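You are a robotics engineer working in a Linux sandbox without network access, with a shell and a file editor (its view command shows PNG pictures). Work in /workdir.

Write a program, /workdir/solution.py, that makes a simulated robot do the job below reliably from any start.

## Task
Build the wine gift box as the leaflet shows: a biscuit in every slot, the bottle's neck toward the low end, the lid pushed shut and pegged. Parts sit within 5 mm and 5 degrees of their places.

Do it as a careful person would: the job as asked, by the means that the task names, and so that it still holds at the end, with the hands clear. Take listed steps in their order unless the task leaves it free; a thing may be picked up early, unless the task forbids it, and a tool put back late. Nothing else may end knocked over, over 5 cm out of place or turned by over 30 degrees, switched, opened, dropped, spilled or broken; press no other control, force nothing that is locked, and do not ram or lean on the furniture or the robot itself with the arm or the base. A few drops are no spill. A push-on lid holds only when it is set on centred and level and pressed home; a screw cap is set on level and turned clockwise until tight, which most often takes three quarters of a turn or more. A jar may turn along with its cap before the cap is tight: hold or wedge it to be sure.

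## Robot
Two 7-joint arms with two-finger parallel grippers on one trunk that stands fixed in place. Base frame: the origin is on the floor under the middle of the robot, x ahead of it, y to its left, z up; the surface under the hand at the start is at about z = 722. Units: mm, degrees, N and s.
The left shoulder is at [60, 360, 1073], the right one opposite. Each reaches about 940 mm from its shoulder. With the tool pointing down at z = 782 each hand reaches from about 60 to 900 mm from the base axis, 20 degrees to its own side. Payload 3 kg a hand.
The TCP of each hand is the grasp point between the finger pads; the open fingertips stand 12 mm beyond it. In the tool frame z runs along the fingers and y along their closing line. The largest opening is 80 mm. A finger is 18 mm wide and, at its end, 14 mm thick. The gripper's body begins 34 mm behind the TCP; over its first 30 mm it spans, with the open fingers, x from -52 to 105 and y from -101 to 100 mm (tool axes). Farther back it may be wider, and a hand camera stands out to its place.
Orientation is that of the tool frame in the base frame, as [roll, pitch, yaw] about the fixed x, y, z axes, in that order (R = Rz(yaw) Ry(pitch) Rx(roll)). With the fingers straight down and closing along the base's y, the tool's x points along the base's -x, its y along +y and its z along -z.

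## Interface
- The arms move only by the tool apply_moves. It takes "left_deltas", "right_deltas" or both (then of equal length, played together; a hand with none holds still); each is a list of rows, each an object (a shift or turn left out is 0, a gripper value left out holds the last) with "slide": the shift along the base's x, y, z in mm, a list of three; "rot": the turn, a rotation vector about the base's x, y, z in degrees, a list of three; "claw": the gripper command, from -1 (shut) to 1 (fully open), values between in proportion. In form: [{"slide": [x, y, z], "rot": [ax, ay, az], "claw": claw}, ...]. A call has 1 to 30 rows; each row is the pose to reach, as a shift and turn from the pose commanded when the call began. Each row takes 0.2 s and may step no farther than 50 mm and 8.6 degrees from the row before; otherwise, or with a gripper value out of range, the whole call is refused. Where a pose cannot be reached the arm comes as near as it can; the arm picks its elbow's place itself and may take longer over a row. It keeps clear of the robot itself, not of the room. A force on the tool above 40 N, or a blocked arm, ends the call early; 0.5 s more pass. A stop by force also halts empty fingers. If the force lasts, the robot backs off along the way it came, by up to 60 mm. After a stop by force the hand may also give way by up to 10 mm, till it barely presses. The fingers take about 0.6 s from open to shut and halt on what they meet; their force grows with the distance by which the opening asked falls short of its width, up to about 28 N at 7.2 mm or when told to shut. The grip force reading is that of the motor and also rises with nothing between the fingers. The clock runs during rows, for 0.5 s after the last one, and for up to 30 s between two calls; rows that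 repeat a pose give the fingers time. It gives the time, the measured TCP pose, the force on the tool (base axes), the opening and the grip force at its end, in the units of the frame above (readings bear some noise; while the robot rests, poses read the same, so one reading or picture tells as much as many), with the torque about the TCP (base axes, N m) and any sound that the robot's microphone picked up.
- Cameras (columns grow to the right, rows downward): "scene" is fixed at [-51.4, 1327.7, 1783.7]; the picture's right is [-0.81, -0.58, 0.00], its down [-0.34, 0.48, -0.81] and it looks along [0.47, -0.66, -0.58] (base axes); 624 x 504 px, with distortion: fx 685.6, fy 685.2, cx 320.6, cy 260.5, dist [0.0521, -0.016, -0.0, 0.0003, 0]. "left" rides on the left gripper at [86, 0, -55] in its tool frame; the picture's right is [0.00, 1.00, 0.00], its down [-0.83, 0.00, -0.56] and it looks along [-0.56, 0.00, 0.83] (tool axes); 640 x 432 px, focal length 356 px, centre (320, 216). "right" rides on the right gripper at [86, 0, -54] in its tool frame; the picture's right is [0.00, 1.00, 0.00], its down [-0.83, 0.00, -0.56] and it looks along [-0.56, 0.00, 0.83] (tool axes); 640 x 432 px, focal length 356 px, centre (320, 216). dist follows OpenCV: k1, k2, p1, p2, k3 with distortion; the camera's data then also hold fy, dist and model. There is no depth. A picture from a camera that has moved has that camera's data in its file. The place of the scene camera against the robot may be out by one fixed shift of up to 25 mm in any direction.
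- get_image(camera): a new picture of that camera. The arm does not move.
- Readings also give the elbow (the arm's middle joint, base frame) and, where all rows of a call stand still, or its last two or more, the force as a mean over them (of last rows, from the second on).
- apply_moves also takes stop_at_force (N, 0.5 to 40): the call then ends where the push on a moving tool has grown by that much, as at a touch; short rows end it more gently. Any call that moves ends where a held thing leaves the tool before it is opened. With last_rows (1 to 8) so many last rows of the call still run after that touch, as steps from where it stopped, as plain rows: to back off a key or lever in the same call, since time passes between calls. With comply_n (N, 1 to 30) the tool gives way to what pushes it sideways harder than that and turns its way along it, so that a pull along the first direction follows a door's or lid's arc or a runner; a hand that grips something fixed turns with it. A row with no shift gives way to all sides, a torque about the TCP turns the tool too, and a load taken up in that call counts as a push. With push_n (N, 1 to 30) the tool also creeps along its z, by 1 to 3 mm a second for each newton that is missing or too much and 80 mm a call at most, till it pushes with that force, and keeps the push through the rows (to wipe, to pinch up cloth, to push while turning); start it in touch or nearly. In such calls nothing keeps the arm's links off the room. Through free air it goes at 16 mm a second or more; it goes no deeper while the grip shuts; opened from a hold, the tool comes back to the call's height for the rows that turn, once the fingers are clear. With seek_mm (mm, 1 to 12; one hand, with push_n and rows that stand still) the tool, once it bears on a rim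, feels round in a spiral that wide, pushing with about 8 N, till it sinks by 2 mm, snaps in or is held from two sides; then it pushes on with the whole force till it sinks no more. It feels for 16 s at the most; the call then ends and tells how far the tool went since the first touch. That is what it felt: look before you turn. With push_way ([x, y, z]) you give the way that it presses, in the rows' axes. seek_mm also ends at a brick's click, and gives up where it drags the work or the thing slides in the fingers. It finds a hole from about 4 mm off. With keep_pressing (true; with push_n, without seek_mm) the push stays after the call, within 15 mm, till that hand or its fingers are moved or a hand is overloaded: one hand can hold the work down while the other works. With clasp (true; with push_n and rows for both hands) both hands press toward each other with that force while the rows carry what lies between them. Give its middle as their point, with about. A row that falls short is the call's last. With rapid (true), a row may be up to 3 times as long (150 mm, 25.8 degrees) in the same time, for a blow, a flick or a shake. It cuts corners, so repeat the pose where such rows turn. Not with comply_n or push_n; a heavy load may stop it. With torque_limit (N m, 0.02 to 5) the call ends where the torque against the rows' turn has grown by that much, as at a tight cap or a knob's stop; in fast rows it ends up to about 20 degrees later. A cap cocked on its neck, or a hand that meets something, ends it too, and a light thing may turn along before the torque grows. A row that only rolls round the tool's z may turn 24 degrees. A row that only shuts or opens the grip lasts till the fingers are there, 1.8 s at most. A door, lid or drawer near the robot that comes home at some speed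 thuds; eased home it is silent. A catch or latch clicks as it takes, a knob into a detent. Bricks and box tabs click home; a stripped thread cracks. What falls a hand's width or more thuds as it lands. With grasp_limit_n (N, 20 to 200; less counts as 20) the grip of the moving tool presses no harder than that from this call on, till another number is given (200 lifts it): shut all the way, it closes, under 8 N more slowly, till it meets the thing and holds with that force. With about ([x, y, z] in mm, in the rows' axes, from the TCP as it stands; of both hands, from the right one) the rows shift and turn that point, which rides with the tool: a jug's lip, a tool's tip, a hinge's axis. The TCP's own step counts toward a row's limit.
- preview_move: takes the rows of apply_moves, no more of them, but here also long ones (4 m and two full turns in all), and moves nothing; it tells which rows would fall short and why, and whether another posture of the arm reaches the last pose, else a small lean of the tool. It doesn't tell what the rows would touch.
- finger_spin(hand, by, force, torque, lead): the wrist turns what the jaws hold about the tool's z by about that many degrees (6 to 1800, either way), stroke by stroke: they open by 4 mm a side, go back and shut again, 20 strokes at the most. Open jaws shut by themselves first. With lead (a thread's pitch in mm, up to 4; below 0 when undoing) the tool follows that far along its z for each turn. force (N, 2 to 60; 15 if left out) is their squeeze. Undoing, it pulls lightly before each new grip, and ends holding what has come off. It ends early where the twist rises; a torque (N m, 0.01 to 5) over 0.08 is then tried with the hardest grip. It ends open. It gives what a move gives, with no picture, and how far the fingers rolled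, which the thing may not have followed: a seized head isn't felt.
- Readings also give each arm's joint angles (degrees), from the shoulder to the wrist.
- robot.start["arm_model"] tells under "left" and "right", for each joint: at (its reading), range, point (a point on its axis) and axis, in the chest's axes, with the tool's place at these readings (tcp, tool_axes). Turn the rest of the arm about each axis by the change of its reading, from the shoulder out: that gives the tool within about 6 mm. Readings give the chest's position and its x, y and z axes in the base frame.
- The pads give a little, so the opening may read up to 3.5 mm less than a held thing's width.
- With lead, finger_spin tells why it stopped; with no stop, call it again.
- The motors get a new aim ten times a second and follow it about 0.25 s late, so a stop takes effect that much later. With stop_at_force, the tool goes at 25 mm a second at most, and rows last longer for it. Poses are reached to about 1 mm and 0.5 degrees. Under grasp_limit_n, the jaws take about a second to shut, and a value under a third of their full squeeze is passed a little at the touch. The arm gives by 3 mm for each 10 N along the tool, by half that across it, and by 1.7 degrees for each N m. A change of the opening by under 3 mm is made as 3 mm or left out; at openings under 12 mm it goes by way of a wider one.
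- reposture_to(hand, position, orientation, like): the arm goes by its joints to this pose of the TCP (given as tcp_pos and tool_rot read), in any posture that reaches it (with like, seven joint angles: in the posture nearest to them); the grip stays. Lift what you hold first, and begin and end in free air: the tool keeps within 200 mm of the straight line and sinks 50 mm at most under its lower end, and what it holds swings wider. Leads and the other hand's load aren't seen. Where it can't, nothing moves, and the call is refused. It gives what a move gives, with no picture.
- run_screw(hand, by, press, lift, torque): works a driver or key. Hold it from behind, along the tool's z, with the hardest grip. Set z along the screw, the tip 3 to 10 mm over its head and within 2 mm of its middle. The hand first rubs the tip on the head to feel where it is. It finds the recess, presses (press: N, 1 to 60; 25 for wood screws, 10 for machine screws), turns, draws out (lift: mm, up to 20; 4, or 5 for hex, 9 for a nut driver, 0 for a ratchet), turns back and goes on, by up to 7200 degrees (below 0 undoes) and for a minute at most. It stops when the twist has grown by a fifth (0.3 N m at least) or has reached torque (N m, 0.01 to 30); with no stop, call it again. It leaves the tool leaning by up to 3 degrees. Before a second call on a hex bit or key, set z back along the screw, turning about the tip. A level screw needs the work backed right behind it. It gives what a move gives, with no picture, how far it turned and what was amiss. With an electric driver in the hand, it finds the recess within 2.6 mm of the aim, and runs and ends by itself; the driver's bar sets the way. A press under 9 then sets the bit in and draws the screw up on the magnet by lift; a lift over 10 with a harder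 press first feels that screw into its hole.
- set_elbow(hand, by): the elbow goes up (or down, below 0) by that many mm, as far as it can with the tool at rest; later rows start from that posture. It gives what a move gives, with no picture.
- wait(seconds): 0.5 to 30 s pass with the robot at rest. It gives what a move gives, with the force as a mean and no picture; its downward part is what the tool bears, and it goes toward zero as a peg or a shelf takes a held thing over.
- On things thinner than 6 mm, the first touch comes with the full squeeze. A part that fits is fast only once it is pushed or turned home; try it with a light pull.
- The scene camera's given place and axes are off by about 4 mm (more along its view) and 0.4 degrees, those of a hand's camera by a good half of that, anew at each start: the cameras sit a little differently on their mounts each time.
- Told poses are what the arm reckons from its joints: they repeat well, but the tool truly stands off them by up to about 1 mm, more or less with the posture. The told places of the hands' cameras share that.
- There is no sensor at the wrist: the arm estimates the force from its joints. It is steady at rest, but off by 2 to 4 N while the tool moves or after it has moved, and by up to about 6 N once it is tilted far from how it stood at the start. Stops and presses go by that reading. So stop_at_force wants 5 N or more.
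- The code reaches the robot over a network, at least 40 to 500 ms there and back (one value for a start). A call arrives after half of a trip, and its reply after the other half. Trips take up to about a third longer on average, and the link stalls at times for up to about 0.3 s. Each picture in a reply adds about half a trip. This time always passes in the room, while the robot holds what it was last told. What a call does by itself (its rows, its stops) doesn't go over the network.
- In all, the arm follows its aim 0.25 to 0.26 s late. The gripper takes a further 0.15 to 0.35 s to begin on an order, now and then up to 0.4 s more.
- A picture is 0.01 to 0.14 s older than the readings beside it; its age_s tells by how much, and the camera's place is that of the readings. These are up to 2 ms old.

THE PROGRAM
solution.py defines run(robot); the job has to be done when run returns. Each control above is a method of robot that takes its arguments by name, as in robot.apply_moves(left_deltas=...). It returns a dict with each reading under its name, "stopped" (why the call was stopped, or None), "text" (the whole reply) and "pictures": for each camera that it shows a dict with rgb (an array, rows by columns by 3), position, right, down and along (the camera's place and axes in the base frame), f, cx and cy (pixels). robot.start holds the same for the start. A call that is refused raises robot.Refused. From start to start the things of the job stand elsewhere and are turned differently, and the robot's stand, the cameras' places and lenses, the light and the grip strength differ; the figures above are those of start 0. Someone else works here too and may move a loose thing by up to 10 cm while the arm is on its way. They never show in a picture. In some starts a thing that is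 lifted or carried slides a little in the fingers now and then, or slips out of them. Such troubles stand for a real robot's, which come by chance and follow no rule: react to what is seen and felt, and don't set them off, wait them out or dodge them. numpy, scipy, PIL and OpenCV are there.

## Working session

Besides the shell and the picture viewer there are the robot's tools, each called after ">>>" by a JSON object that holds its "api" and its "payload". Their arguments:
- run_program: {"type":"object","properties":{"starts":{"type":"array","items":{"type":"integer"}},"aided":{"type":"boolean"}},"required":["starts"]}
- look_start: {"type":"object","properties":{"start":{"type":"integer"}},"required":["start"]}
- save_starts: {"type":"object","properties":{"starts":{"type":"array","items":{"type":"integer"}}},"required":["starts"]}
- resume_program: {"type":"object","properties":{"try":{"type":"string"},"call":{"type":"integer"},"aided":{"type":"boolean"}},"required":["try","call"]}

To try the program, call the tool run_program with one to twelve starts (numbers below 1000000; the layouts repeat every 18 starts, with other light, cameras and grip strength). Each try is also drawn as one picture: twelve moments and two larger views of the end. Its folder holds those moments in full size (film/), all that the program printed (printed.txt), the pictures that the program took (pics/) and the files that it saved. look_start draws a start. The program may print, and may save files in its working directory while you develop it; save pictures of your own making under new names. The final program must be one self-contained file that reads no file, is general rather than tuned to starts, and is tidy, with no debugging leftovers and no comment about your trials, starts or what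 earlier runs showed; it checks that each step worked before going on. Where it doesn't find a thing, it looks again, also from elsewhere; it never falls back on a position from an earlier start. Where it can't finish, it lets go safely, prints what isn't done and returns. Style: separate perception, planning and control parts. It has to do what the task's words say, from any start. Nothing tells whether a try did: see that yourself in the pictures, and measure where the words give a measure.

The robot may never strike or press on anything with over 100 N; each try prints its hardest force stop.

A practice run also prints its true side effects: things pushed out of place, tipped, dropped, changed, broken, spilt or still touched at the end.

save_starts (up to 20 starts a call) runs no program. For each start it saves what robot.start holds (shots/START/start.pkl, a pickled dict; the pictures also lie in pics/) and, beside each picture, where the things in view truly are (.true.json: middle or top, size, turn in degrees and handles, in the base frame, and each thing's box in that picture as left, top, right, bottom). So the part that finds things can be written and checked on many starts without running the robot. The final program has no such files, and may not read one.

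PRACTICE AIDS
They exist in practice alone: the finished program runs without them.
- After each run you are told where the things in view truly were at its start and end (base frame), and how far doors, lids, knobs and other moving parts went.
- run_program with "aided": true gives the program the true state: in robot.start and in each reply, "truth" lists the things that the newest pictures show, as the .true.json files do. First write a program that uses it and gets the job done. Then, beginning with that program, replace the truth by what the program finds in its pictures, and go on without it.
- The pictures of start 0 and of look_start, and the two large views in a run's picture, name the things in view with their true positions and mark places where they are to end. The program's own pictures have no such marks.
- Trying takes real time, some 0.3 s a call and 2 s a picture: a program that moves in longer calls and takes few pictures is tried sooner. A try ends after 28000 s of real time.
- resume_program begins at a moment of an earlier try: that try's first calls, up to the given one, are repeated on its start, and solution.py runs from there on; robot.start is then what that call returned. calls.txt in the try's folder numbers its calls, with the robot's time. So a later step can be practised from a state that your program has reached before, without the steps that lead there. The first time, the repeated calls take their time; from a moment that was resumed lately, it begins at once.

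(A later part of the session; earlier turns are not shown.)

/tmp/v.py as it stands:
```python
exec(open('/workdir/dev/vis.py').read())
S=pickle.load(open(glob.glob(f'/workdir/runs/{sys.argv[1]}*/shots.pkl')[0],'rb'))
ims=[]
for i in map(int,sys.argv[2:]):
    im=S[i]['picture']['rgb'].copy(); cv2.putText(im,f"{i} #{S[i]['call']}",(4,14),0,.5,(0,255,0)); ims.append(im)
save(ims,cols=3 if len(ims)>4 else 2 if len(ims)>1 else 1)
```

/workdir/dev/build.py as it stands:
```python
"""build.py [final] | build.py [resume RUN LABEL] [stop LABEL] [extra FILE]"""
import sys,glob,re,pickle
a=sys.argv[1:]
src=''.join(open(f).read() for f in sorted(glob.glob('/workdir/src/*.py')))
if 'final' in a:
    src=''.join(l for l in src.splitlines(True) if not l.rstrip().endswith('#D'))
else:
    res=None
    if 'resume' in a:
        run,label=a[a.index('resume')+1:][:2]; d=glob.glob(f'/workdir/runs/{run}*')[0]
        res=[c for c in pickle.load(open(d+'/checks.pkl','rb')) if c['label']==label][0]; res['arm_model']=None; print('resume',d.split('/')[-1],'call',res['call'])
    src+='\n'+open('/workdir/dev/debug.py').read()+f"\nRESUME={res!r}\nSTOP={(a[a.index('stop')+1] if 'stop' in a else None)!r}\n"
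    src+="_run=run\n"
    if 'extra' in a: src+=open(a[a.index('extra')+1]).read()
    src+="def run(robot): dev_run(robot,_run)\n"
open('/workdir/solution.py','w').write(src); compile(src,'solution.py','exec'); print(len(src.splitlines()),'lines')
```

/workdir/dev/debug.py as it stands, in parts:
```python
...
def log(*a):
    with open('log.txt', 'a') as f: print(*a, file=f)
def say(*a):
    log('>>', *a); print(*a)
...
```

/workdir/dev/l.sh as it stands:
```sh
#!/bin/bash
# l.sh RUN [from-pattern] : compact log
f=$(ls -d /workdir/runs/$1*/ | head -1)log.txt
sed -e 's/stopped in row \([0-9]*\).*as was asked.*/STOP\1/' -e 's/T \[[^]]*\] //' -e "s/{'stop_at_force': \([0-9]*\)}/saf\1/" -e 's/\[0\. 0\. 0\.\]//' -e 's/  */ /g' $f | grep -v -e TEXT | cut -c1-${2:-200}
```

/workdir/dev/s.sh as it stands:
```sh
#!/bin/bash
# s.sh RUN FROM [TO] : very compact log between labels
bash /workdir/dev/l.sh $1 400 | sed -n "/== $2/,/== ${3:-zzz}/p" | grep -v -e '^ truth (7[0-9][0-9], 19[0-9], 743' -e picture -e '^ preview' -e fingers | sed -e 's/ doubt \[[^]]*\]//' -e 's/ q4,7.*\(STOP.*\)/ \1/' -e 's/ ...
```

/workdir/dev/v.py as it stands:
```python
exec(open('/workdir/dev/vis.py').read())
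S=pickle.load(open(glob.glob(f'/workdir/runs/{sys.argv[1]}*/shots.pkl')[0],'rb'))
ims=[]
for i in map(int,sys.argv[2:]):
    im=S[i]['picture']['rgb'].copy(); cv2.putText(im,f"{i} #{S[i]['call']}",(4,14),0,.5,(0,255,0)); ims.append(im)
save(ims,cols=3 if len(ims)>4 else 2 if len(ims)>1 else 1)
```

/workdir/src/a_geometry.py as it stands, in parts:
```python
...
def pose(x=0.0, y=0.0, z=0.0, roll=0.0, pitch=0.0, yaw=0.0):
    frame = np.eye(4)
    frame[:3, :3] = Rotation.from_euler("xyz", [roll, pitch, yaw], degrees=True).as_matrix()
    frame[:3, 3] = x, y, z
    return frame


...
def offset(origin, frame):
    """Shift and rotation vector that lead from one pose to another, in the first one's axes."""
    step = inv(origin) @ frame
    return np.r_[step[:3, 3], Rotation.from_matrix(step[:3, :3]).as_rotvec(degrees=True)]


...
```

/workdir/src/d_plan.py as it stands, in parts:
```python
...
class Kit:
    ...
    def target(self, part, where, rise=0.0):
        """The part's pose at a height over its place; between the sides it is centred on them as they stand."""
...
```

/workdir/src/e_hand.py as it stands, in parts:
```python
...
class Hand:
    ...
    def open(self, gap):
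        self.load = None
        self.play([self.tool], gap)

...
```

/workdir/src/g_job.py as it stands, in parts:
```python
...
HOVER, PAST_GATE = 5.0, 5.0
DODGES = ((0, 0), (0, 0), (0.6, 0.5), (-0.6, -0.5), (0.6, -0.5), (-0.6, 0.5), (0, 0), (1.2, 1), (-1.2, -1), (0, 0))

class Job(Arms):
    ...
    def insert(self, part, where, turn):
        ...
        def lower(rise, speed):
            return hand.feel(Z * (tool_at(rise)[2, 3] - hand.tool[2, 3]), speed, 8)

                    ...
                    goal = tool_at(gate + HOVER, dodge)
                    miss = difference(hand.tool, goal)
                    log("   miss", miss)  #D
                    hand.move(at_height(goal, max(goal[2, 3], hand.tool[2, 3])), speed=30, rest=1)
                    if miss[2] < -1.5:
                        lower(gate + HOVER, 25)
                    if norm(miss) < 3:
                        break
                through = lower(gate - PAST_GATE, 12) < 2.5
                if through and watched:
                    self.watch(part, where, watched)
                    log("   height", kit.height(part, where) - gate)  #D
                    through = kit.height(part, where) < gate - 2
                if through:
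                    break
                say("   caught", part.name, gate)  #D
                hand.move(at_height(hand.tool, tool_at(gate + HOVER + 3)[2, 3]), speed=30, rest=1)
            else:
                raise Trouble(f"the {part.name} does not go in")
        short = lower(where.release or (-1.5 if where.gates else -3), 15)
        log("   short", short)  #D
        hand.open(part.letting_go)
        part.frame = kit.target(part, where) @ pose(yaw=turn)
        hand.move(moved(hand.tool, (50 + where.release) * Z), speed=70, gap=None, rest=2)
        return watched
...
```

```bash
cd /workdir && cat dev/vis.py | head -40; python3 dev/v.py 018_start2 76 77 94 95 96 97
```

```text
import sys,pickle,glob,time
for f in sorted(glob.glob('/workdir/src/[abc]_*.py')): exec(compile(open(f).read(),f,'exec'))
np.set_printoptions(suppress=True,precision=2,linewidth=200)
NOM=np.eye(4); _a=np.radians(55.8); NOM[:3,:3]=np.array([[0,1,0],[-np.sin(_a),0,-np.cos(_a)],[-np.cos(_a),0,np.sin(_a)]]).T; NOM[:3,3]=86,0,-54.5
def toolof(r,h): return pose(*r[h+'_tcp_pos'],*r[h+'_tool_rot'])
def oldviews(path,hand='left'):
    out=[]
    for s in pickle.load(open(path,'rb')):
        if hand not in s['pictures']: continue
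        p=s['pictures'][hand]
        if 'read' in s: T=toolof(s['read'],hand); out.append(View(p,T,inv(T)@camera_pose(p),s['read'][hand+'_finger_gap']))
        else: out.append(View(p,camera_pose(p)@inv(NOM),NOM,80))
    return out
def draw(view,items,sc=2,others=()):
    im=cv2.resize(view.rgb.astype(np.uint8),None,fx=sc,fy=sc,interpolation=cv2.INTER_CUBIC)
    for i,(sh,fr) in enumerate(items):
        p=Probe(view,sh,fr,[x for j,x in enumerate(items) if j!=i]+list(others),np.zeros(6))
        if not p.count: continue
        m,s=p.nearest(2.0)
        for uv,n,mm,ss in zip(p.pixels,p.normals,m,s):
            c=(0,255,0) if ss>.25 and abs(mm)<1 else (255,255,0) if ss>.25 else (255,0,0)
            t=np.array([-n[1],n[0]]); a=((uv+.5)*sc-.5-3*t)*16; b=((uv+.5)*sc-.5+3*t)*16
            cv2.line(im,tuple(int(x) for x in a),tuple(int(x) for x in b),c,1,cv2.LINE_AA,4)
    return im
def save(ims,path='/tmp/m.png',cols=2):
    while len(ims)%cols: ims=ims+[ims[0]*0]
    cv2.imwrite(path,np.vstack([np.hstack(ims[i:i+cols]) for i in range(0,len(ims),cols)])[...,::-1])
def v6(T): return np.r_[T[:3,3],Rotation.from_matrix(T[:3,:3]).as_euler('xyz',degrees=True)]
KIT=dict(board=(BOARD,pose(725,190,734)),bottom=(BOTTOM,pose(800,190,752,yaw=-90)),s1=(SIDE,pose(725,385.5,734)),s2=(SIDE,pose(725,440.5,734)),tall=(TALL_END,pose(650,498,734)),low=(LOW_END,pose(800,498,734)),by=(BODY_YOKE,pose(650,555,734)),ny=(NECK_YOKE,pose(800,555,734)),bottle=(BOTTLE,pose(725,-25,769)),lid=(LID,pose(725,-145,748)),**{'b%d'%k:(BISCUIT,pose(675,135+34*k,749)) for k in range(6)})
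def rest(n): return [v for k,v in KIT.items() if k!=n]
def views(run):
    S=pickle.load(open(glob.glob(f'/workdir/runs/{run}*/shots.pkl' if '_' not in run else f'/workdir/runs/{run}/shots.pkl')[0],'rb'))
    return [View(s['picture'],s['tool'],s['mount'],[(hand_shape(g,2),t) for g,t in s.get('hands',[(s['gap'],s['tool'])])]) for s in S],S
def checks(run): return {c['label']:c for c in pickle.load(open(glob.glob(f'/workdir/runs/{run}*/checks.pkl' if '_' not in run else f'/workdir/runs/{run}/checks.pkl')[0],'rb'))}
def log(*a): print(*a)
```

View /tmp/m.png

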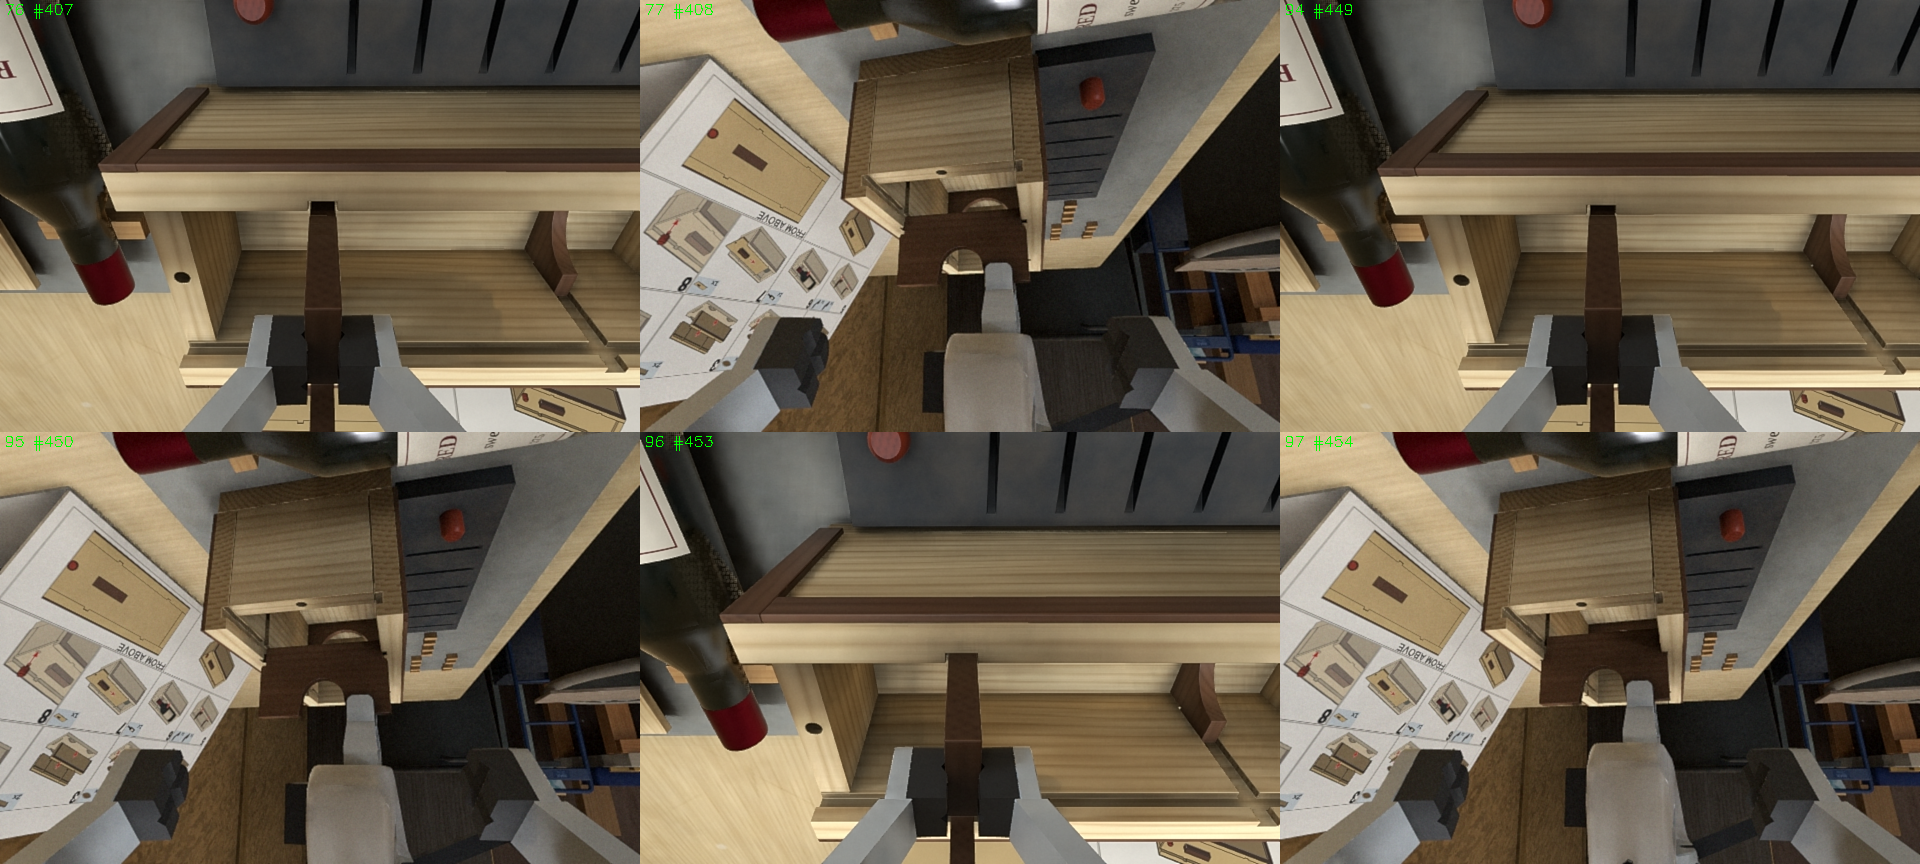

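```bash
cd /workdir && bash dev/s.sh 018_start2 neck_yoke end | grep -v -e '^ fit \(bottom\|register\|far\|near\)' -e 'truth (722' | cut -c1-135
```

```text
== neck_yoke at call 460 t=637.0 real 434
grip bottle [682.5 -23.64 776.63 0 0 -0.27] 0
#462 l n11 [-65.4 -144.73 -52.31] [0 0.11 -0.1 ] 0.97 -> [682.1 -23.4 811.6] [179.9 -0.1 179.8] F [0.1 -1.1 1.2] gap 79.4 0.0
 fit bottle [2.97 -1.26 0.37 0 0 -0.13] 27/38
 truth (725, -25, 769, 0, 0)
#464 l n2 [2.97 -1.17 -18.63] [0 0 -0.13] -> [685.2 -25.2 792.6] [179.9 -0.1 179.7] F [-0.1 -1.4 2.6] gap 79.4 0.1
#465 l n6 [0 0 -16.] saf12 -> [685. -25.2 777.1] [179.9 -0.1 179.7] F [-0.8 -1. 1.3] gap 79.4 0.0
#466 l n1 [0 0 0.] -1.0 -> [684.8 -24.3 776.9] [179.8 -0.2 179.7] F [1. -1.7 1.6] gap 57.2 33.7
#467 l n2 [0 0 0.] -> [684.8 -24.3 776.9] [179.8 -0.2 179.8] F [-3.7 0.6 7.1] gap 57.2 33.8
#468 l n5 [0 0 25.] -> [685. -24.7 801.5] [179.8 -0.2 179.8] F [1. 0.1 -5.1] gap 57.2 34.0
#469 l n28 [91.65 259.39 91.69] [0 0 -89.81] -> [776.7 234.7 893.3] [179.9 0 90 ] F [-0.1 -0.9 -5.7] gap 57.2 34.4
#471 r n15 [201.47 357.6 -33.72] [25.2 -27.77 23.88] 1.0 -> [681. 57.4 966.1] [179.7 36.9 -125.3] F [0.2 -1.8 2.2] gap 80.0 0.0
 held [-0.24 0 -0.23 0 0.03 0 ] [0.19 0 0.09 0 0.08 0 ] 35/53
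 truth (777, 194, 886, -90, 0)
 aside -0.3 0.37
 miss [0.3 0.3 -11.43 -0.03 0 -0.14]
#474 l n2 [0.3 0.3 0 ] [-0.03 0 -0.14] -> [776.8 234.8 893.2] [179.9 -0.1 89.5] F [0.1 -0.7 -5.1] gap 57.2 33.3
#475 l n5 [0 0 -11.43] saf8 -> [777.2 235.6 882.4] [179.9 -0.1 89.5] F [0.3 -1.8 -4.5] gap 57.2 34.2
 held [0.82 0 -0.09 0 0.52 0 ] [0.19 0 0.09 0 0.08 0 ] 29/52
 truth (777, 194, 875, -90, 0)
 aside -0.06 0.35
 miss [-0.68 -0.79 -0.62 -0.52 0 -0.03]
#478 l n2 [-0.68 -0.79 0 ] [-0.52 0 -0.03] -> [776.9 234.1 882.2] [-179.9 0.4 89.5] F [1. -0.2 -5.1] gap 57.2 33.7
#479 l n7 [0 0 -10.62] saf8 -> [776.6 234.2 871.4] [-179.9 0.4 89.5] F [-0.2 -1.5 -4.9] gap 57.2 33.7
 held [-0.08 0 0.06 0 0.02 0 ] [0.17 0 0.08 0 0.08 0 ] 31/52
 truth (776, 193, 864, -90, 1)
 aside 0.07 0.34
 height -5.44
#482 l n15 [0 0 -38.54] saf8 -> [776.4 233.8 832.9] [-179.9 0.4 89.5] F [-0.1 -1.9 -4.3] gap 57.2 34.6
 short -0.20
#483 l n1 [0 0 0.] 0.48 -> [776.8 234.5 834. ] [180 0.3 89.5] F [0.3 -1.8 1.4] gap 60.0 0.1
#484 l n10 [0 0 84.] -> [775.8 234.3 917.2] [180 0.3 89.5] F [1.5 -0.5 0 ] gap 60.2 0.0
#487 r n15 [-201.47 -357.6 33.72] [-25.15 27.48 -23.91] -> [479.3 -300.2 1000 ] [-179.9 0.2 -150.3] F [-0.5 0.1 -0.5] gap 80.0 0.1
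 fit seated bottle [0.68 -0.55 1.34 0 0.21 -0.2 ] 73/82
 truth (776, 193, 793, -90, 1)
== bottle at call 487 t=679.6 real 482
#488 l n16 [-296.6 185.92 82.9 ] [0.39 0.39 90.37] -> [479.5 420.3 1000 ] [179.7 0 -179.8] F [0.7 -0.3 0.7] gap 60.2 0.1
grip lid [789.94 -144.14 768.63 0 0 -0.27] 0
#490 r n14 [309.94 155.86 -196.37] [0.01 0.02 -30.17] 0.0 -> [788.9 -144.2 803.5] [179.9 -0.2 179.8] F [-1.2 -0.6 0.7] gap 40.1 0.1
 fit lid [3.32 -0.62 -0.26 0 0 -0.21] 33/55
 truth (725, -145, 759, 0, 0) (675, 90, 751, 179, 0)
#492 r n2 [3.55 -0.88 -19.26] [0 0 -0.21] -> [792.8 -145.6 784.5] [-180 -0.2 179.8] F [0.4 0.1 0.4] gap 40.1 0.2
#493 r n6 [0 0 -16.] saf12 -> [793.1 -145.2 768.5] [179.9 -0.2 179.8] F [0.4 -0.3 0.8] gap 40.1 0.0
#494 r n1 [0 0 0.] -1.0 -> [793.1 -145.3 768.3] [179.9 -0.2 179.3] F [0.5 0 1. ] gap 17.7 34.5
#495 r n2 [0 0 0.] -> [793.1 -145.3 768.3] [179.9 -0.2 179.3] F [0.4 0 1. ] gap 17.7 34.7
#496 r n5 [0 0 25.] -> [793.5 -145.3 793.1] [-180 -0.1 179.3] F [-0.4 0.2 -0.5] gap 17.7 33.7
#497 r n28 [-16.8 -20.24 54.97] [0 0 -89.55] -> [776.7 -165.8 848.5] [-179.8 -0.1 89.7] F [0.4 -0.7 0.1] gap 17.7 33.6
#498 l n16 [297.17 -282.27 -108.07] [-7.94 -7.77 -89.89] 1.0 -> [776.1 137.7 891.2] [180 9.9 89.7] F [0.4 0.9 1.9] gap 80.0 0.0
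#500 l n16 [-49.35 -34.74 0.38] [0 0 90.1] 1.0 -> [727.6 102.9 892.3] [-179.9 10 179.9] F [1.7 -0.2 1.1] gap 80.0 0.0
 fit lid [-3.88 0.12 -0.58 -0.09 0.16 0.21] 59/63
 truth (777, -97, 839, -90, 0) (675, 90, 751, 179, 0)
 lid in box [280.64 -0.64 -0.36 -0.09 0.16 0.07]
 miss [0.47 5.4 1.15 -0.16 -0.09 -0.07]
#502 r n3 [0.47 5.4 1.15] [-0.16 -0.09 -0.07] -> [776.3 -159.8 849.2] [179.9 0.5 89.8] F [-0.4 -1.1 0.1] gap 17.7 34.1
#503 l n3 [0 0 0.] 1.0 -> [727.6 103. 892.3] [-179.9 10 179.9] F [1.8 -0.2 1.1] gap 80.0 0.0
#505 l n16 [48.55 34.63 0.23] [0 0 -90.07] 1.0 -> [776.2 137.8 892.3] [179.9 9.8 89.8] F [0 -1.2 1.1] gap 80.0 0.2
 fit lid [0.14 -2.12 -0.19 0.02 -0.36 -0.1 ] 57/61
 truth (777, -91, 839, -90, 1)
 lid in box [275.16 -0.43 0.01 0.02 -0.51 -0.03]
 miss [0.39 -0.34 -0.03 0.51 0.02 0.03]
#507 r n2 [0.39 -0.34 -0.03] [0.51 0.02 0.03] -> [777. -160.8 849.7] [179.8 -0.1 89.8] F [0.2 -1.4 -0.3] gap 17.7 33.9
#508 r n9 [0.02 12. 0 ] saf7 -> [776.9 -149.3 849.2] [180 -0.1 89.8] F [-0.1 -1.2 -1.9] gap 17.7 34.3
#509 l n3 [0 0 -0.] 1.0 -> [776.2 137.8 892.3] [179.9 9.8 89.9] F [0.2 -1. 1. ] gap 80.0 0.1
#511 l n16 [-49.44 -35.29 -1.02] [0 0 90.07] 1.0 -> [726.7 101.9 891.6] [-179.7 10 179.7] F [0.9 -0.4 1.8] gap 80.0 0.1
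 fit lid [-0.02 1. -0.77 0.08 0.21 0.11] 55/59
 truth (778, -79, 839, -90, 0) (675, 90, 751, 179, 0)
 lid in box [262.97 0.07 0.84 0.08 0.21 0.04]
 short 1.09 depth 7.32
#513 l n15 [-246.65 317.67 108.48] [0.11 10 0.14] -> [479.9 419.7 999.8] [180 0.1 -179.8] F [1.4 -1.1 1.4] gap 80.0 0.0
#514 r n25 [0.06 110.67 0 ] saf10 -> [777.2 -38. 849.2] [180 -0.1 89.8] F [-0.8 -1.4 -1.6] gap 17.7 34.3
#515 r n1 [0 0 0.] 0.0 -> [777.2 -37.8 849.7] [-179.9 -0.1 89.8] F [-0.8 -0.8 0.3] gap 39.5 0.1
#516 r n6 [0 0 50.] -> [777.3 -37.9 899.4] [-179.9 -0.1 89.8] F [-0.6 -0.5 0.7] gap 39.5 0.2
#517 r n20 [-297.39 -262.47 100.55] [-0.2 -0.18 120.14] -> [480 -300.4 999.2] [-179.8 0 -150.1] F [-0.6 -0.4 0.7] gap 39.5 0.2
== start_lid at call 517 t=739.3 real 569
#518 l n15 [246.65 -317.67 -108.48] [0 -10 -0.03] 1.0 -> [726.4 102.3 891.3] [-180 9.8 -180 ] F [-0.6 -0.5 0.7] gap 80.0 0.0
#520 l n16 [50.14 35.66 1.09] [0 0 -90.1] 1.0 -> [777.1 138.3 892.5] [179.8 9.9 90 ] F [-0.6 -1.2 0.5] gap 80.0 0.1
 fit lid [0.6 0.94 -1.07 0.07 0.35 -0.18] 68/88
 truth (778, 31, 838, -90, 1)
 lid in box [153.6 0.08 -0.55 0.07 0.35 -0.15]
#523 l n30 [-0.27 -128.3 -24.75] [0.06 15.67 179.17] 0.0 -> [776.2 10 868.2] [179.9 0.1 -90.3] F [0.4 -1.1 0.7] gap 40.1 0.1
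#524 l n1 [0 0 0.] -> [776.2 10 868.3] [179.9 0.1 -90.4] F [0.4 -1. 0.7] gap 40.1 0.0
#525 l n6 [0 0 -20.] saf12 -> [776.6 10 847.8] [179.9 0.1 -90.4] F [0.4 -1.2 1.8] gap 40.1 0.1
#526 l n1 [0 0 0.] -1.0 -> [776.7 10 847.9] [-180 0.1 -90.3] F [0.1 -1.2 1.8] gap 17.7 33.7
#527 l n2 [0 0 0.] -> [776.7 10 847.9] [-180 0.1 -90.3] F [0.2 -1.2 2. ] gap 17.7 34.1
#528 l n30 [0.33 143.69 0 ] saf12 -> [776.5 153.8 848.5] [179.9 -0.2 -90.3] F [1.4 -1.6 0.8] gap 17.7 33.4
#529 l n3 [0.02 9.91 0 ] saf12 -> [776.5 163.5 848.2] [179.9 0 -90.4] F [1.1 -2. 2.5] gap 17.7 33.7
 short -0.20
#530 l n1 [0 0 0.] 0.0 -> [776.5 163.5 848.1] [179.9 -0.1 -90.4] F [0.8 -1.6 2.2] gap 39.5 0.1
#531 l n5 [0 0 40.] -> [776.7 164. 887.6] [179.9 -0.1 -90.4] F [1. -0.6 -0.6] gap 39.5 0.1
#532 l n30 [-0.09 -25.3 4.75] [-0.06 -15.67 -179.17] 1.0 -> [776.9 138.3 892.7] [-180 9.9 89.8] F [0.1 -2.5 1.7] gap 79.6 0.2
#534 l n16 [-50.17 -35.12 -0.97] [0 0 90.08] 1.0 -> [726.6 102.9 891.2] [179.7 10 179.8] F [2. -0.3 1.9] gap 79.6 0.1
 fit lid [1.32 0.12 0.1 -0.29 0.06 -0.34] 54/71
 truth (777, 184, 838, -90, 0) (675, 90, 751, 179, 0)
 lid in box [1.15 0.39 0.52 -0.22 0.41 -0.56]
#537 l n17 [50.24 59.1 -23.68] [-7.87 7.81 89.2 ] 0.0 -> [776.9 161.7 868. ] [-179.9 0 -90.7] F [0.4 -1.1 1. ] gap 39.5 0.0
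#538 l n6 [0 0 -20.] saf12 -> [776.9 161.7 848. ] [-179.9 0 -90.7] F [-0.2 -1.1 1.3] gap 39.5 0.1
#539 l n1 [0 0 0.] -1.0 -> [776.8 161.8 848. ] [-179.9 0 -90.7] F [-0.3 -1.1 1.3] gap 17.7 34.4
#540 l n2 [0 0 0.] -> [776.8 161.7 848. ] [-179.9 0 -90.6] F [-0.1 -1. 1.5] gap 17.7 33.3
#541 l n1 [0 1.15 0 ] saf12 -> [777.2 163.4 848.1] [-179.9 0 -90.6] F [1.1 -1.8 1.8] gap 17.7 33.8
 short -0.27
#542 l n1 [0 0 0.] 0.0 -> [777.2 163.4 848.1] [-179.9 0 -90.7] F [1. -1.5 1.9] gap 39.5 0.1
#543 l n5 [0 0 40.] -> [776.8 163.5 888.3] [-179.9 0 -90.6] F [-1.5 -1.5 -0.6] gap 39.5 0.1
#544 l n16 [-50.24 -60.25 3.68] [7.8 -7.89 -89.19] 1.0 -> [726.1 103.2 891.4] [-179.9 9.9 -179.9] F [1.7 -1.5 0.3] gap 79.6 0.0
#546 l n16 [50.2 35.19 1.29] [0 0 -90.29] 1.0 -> [776.9 138.3 892.7] [-179.9 9.9 89.9] F [-0.3 0.1 2.4] gap 79.6 0.0
 fit lid [-0.21 1.18 -0.75 -0.13 -0.84 -0.52] 54/69
 truth (777, 185, 838, -90, 0)
 lid in box [0.04 1.16 -1.52 -0.36 -0.42 -0.79]
== shut_lid at call 547 t=818.4 real 629
grip peg [671.89 90.74 767.16 0 -25. -0.29] -180
#549 l n18 [-104.94 -47.33 -90.77] [-11.84 -11.71 89.47] -0.05 -> [672.1 90.7 802.2] [-179.9 24.8 179.7] F [1.6 -0.1 1.3] gap 37.4 0.1
 fit peg [-0.53 0.3 0.33 0 0 0 ] 19/20
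 truth (675, 90, 751, 179, 0)
#551 l n2 [0.53 -0.3 -18.67] [0 0 -0.] -> [672.1 90.6 783.4] [-179.9 24.8 179.7] F [0.5 0.5 3.5] gap 37.4 0.1
#552 l n6 [0 0 -16.] saf12 -> [672.8 90.9 767.7] [-179.9 24.8 179.7] F [0.3 -1.1 1.6] gap 37.4 0.0
#553 l n1 [0 0 0.] -1.0 -> [672.8 90.9 767.6] [-179.9 24.8 179.7] F [0.3 -1.1 1.6] gap 14.6 34.4
#554 l n2 [0 0 0.] -> [672.7 90.9 767.7] [-179.9 24.8 179.7] F [0.3 -1.1 1.6] gap 14.6 34.1
#555 l n5 [0 0 25.] -> [672. 90.2 792.4] [-179.9 24.8 179.7] F [1.1 -1. -1. ] gap 14.6 33.8
#556 l n13 [100.96 -32.85 89.92] [0 0 -0.06] -> [773. 57.4 882.2] [-179.9 24.8 179.7] F [1.4 -1.4 2.2] gap 14.6 34.4
#558 r n13 [260.59 196.14 -39.18] [30.72 -22.46 45.95] 1.0 -> [740.3 -103.8 960.7] [-179.9 36.6 -102.2] F [0.7 -1.1 1.8] gap 79.6 0.1
 held [1.67 0 -0.78 0 0.58 0 ] [1.03 0 1.83 0 1.5 0 ] 9/9
 truth (775, 57, 866, 179, 0)
 miss [1.51 0.63 -10.09 -0.01 -0.58 -0.33]
#561 l n2 [1.51 0.63 0 ] [-0.01 -0.58 -0.33] -> [775. 58. 882.5] [-179.8 25.5 179.3] F [1.2 -0.3 1.5] gap 14.6 33.9
#562 l n5 [0 0 -10.09] saf8 -> [774.6 58.3 871.9] [-179.9 25.4 179.3] F [1.1 0.6 3.8] gap 14.6 34.0
 held [0.23 0 -0.11 0 -0.22 0 ] [1.16 0 1.84 0 1.71 0 ] 8/8
 truth (776, 58, 855, 179, 1)
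 miss [0.39 -0.46 0.49 0 0.22 0.35]
#565 l n2 [0.39 -0.46 0.49] [0 0.22 0.35] -> [775. 57.3 872.7] [-179.9 25.5 179.8] F [1. 0.4 1.3] gap 14.6 33.5
#566 l n7 [0 0 -10.] saf8 -> [775. 57.2 862.2] [-179.9 25.5 179.8] F [-0.2 -0.3 3.1] gap 14.6 33.4
 held [2.21 0 -1.41 0 -6.47 0 ] [0.49 0 0.36 0 0.96 0 ] 13/15
 truth (777, 57, 846, 179, 1)
 height -3.73
#569 l n7 [0 0 -12.12] saf8 -> [775.2 57.1 850.3] [-179.9 25.4 179.8] F [1. -0.6 2.4] gap 14.6 34.0
 short -0.38
#570 l n1 [0 0 0.] -0.35 -> [775. 57.4 850.4] [-179.9 25.4 179.8] F [0.6 0 1.8] gap 25.6 0.1
#571 l n8 [0 0 50.] -> [775.1 57.8 900.1] [-179.9 25.4 179.8] F [1. -1.3 0.3] gap 25.6 0.1
#574 r n13 [-260.59 -196.14 39.18] [-30.53 22.37 -45.98] -> [479.8 -300.5 1000.1] [-179.9 0.3 -150 ] F [-0.2 -0.7 0.2] gap 79.6 0.1
 fit seated peg [0.25 0.39 -0.62 -0.06 -0.03 0 ] 37/38
 truth (777, 57, 834, 179, 0)
== peg at call 574 t=852.1 real 663
#575 l n16 [-295.28 362.25 99.31] [0.07 25.36 0.33] -> [479.8 420 999.7] [179.8 0.1 -180 ] F [0.7 -2.8 0.2] gap 25.6 0.0
== end at call 575 t=860.6 real 665
```

```bash
cd /workdir && python3 dev/v.py 018_start2 105 106 107 108 116 117 127 128 130
```

```text
(no output)
```

View /tmp/m.png

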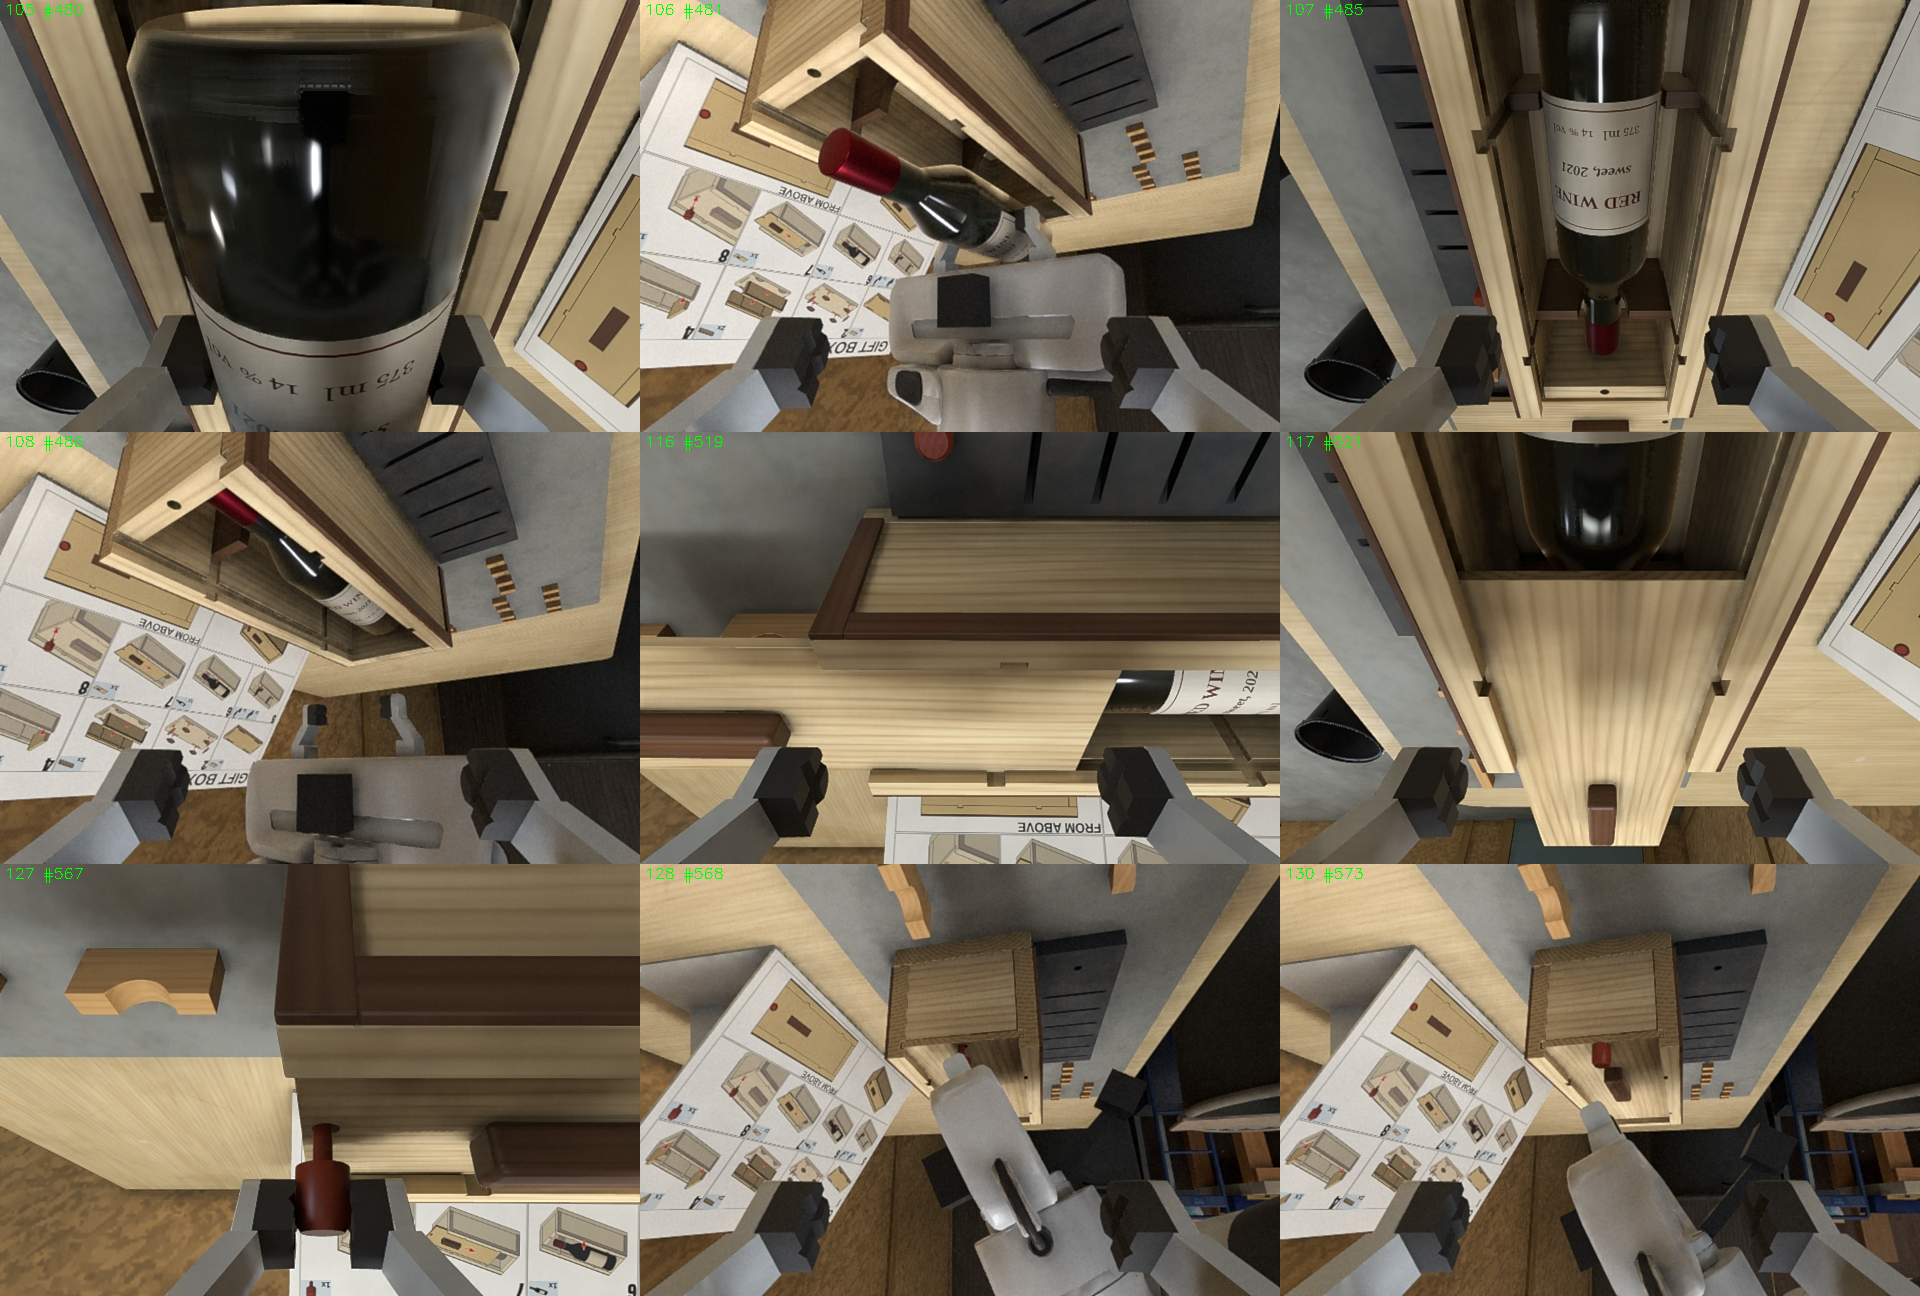

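```bash
cd /workdir
python3 - <<'E'
import re
p='src/g_job.py'; s=open(p).read()
s=s.replace("DODGES = ((0, 0), (0, 0), (0.6, 0.5), (-0.6, -0.5), (0.6, -0.5), (-0.6, 0.5), (0, 0), (1.2, 1), (-1.2, -1), (0, 0))",
"DODGES = [(0, 0), *((0.27 * np.sqrt(k) * np.cos(2.4 * k), 0.27 * np.sqrt(k) * np.sin(2.4 * k)) for k in range(24))]")
s=s.replace("""                through = lower(gate - PAST_GATE, 12) < 2.5
""","""                through = lower(gate - PAST_GATE, 12) < 2.5
                at = offset(kit.target(part, where, gate), hand.measured @ hand.hold @ pose(yaw=-turn))  #D
""")
s=s.replace("""                if through:
                    break
                say("   caught", part.name, gate)  #D
""","""                log("   attempt", part.name.replace(" ", "_"), gate, int(through), *at.round(2))  #D
                if through:
                    break
""")
open(p,'w').write(s)
E
python3 dev/build.py
```

```text
1507 lines
```

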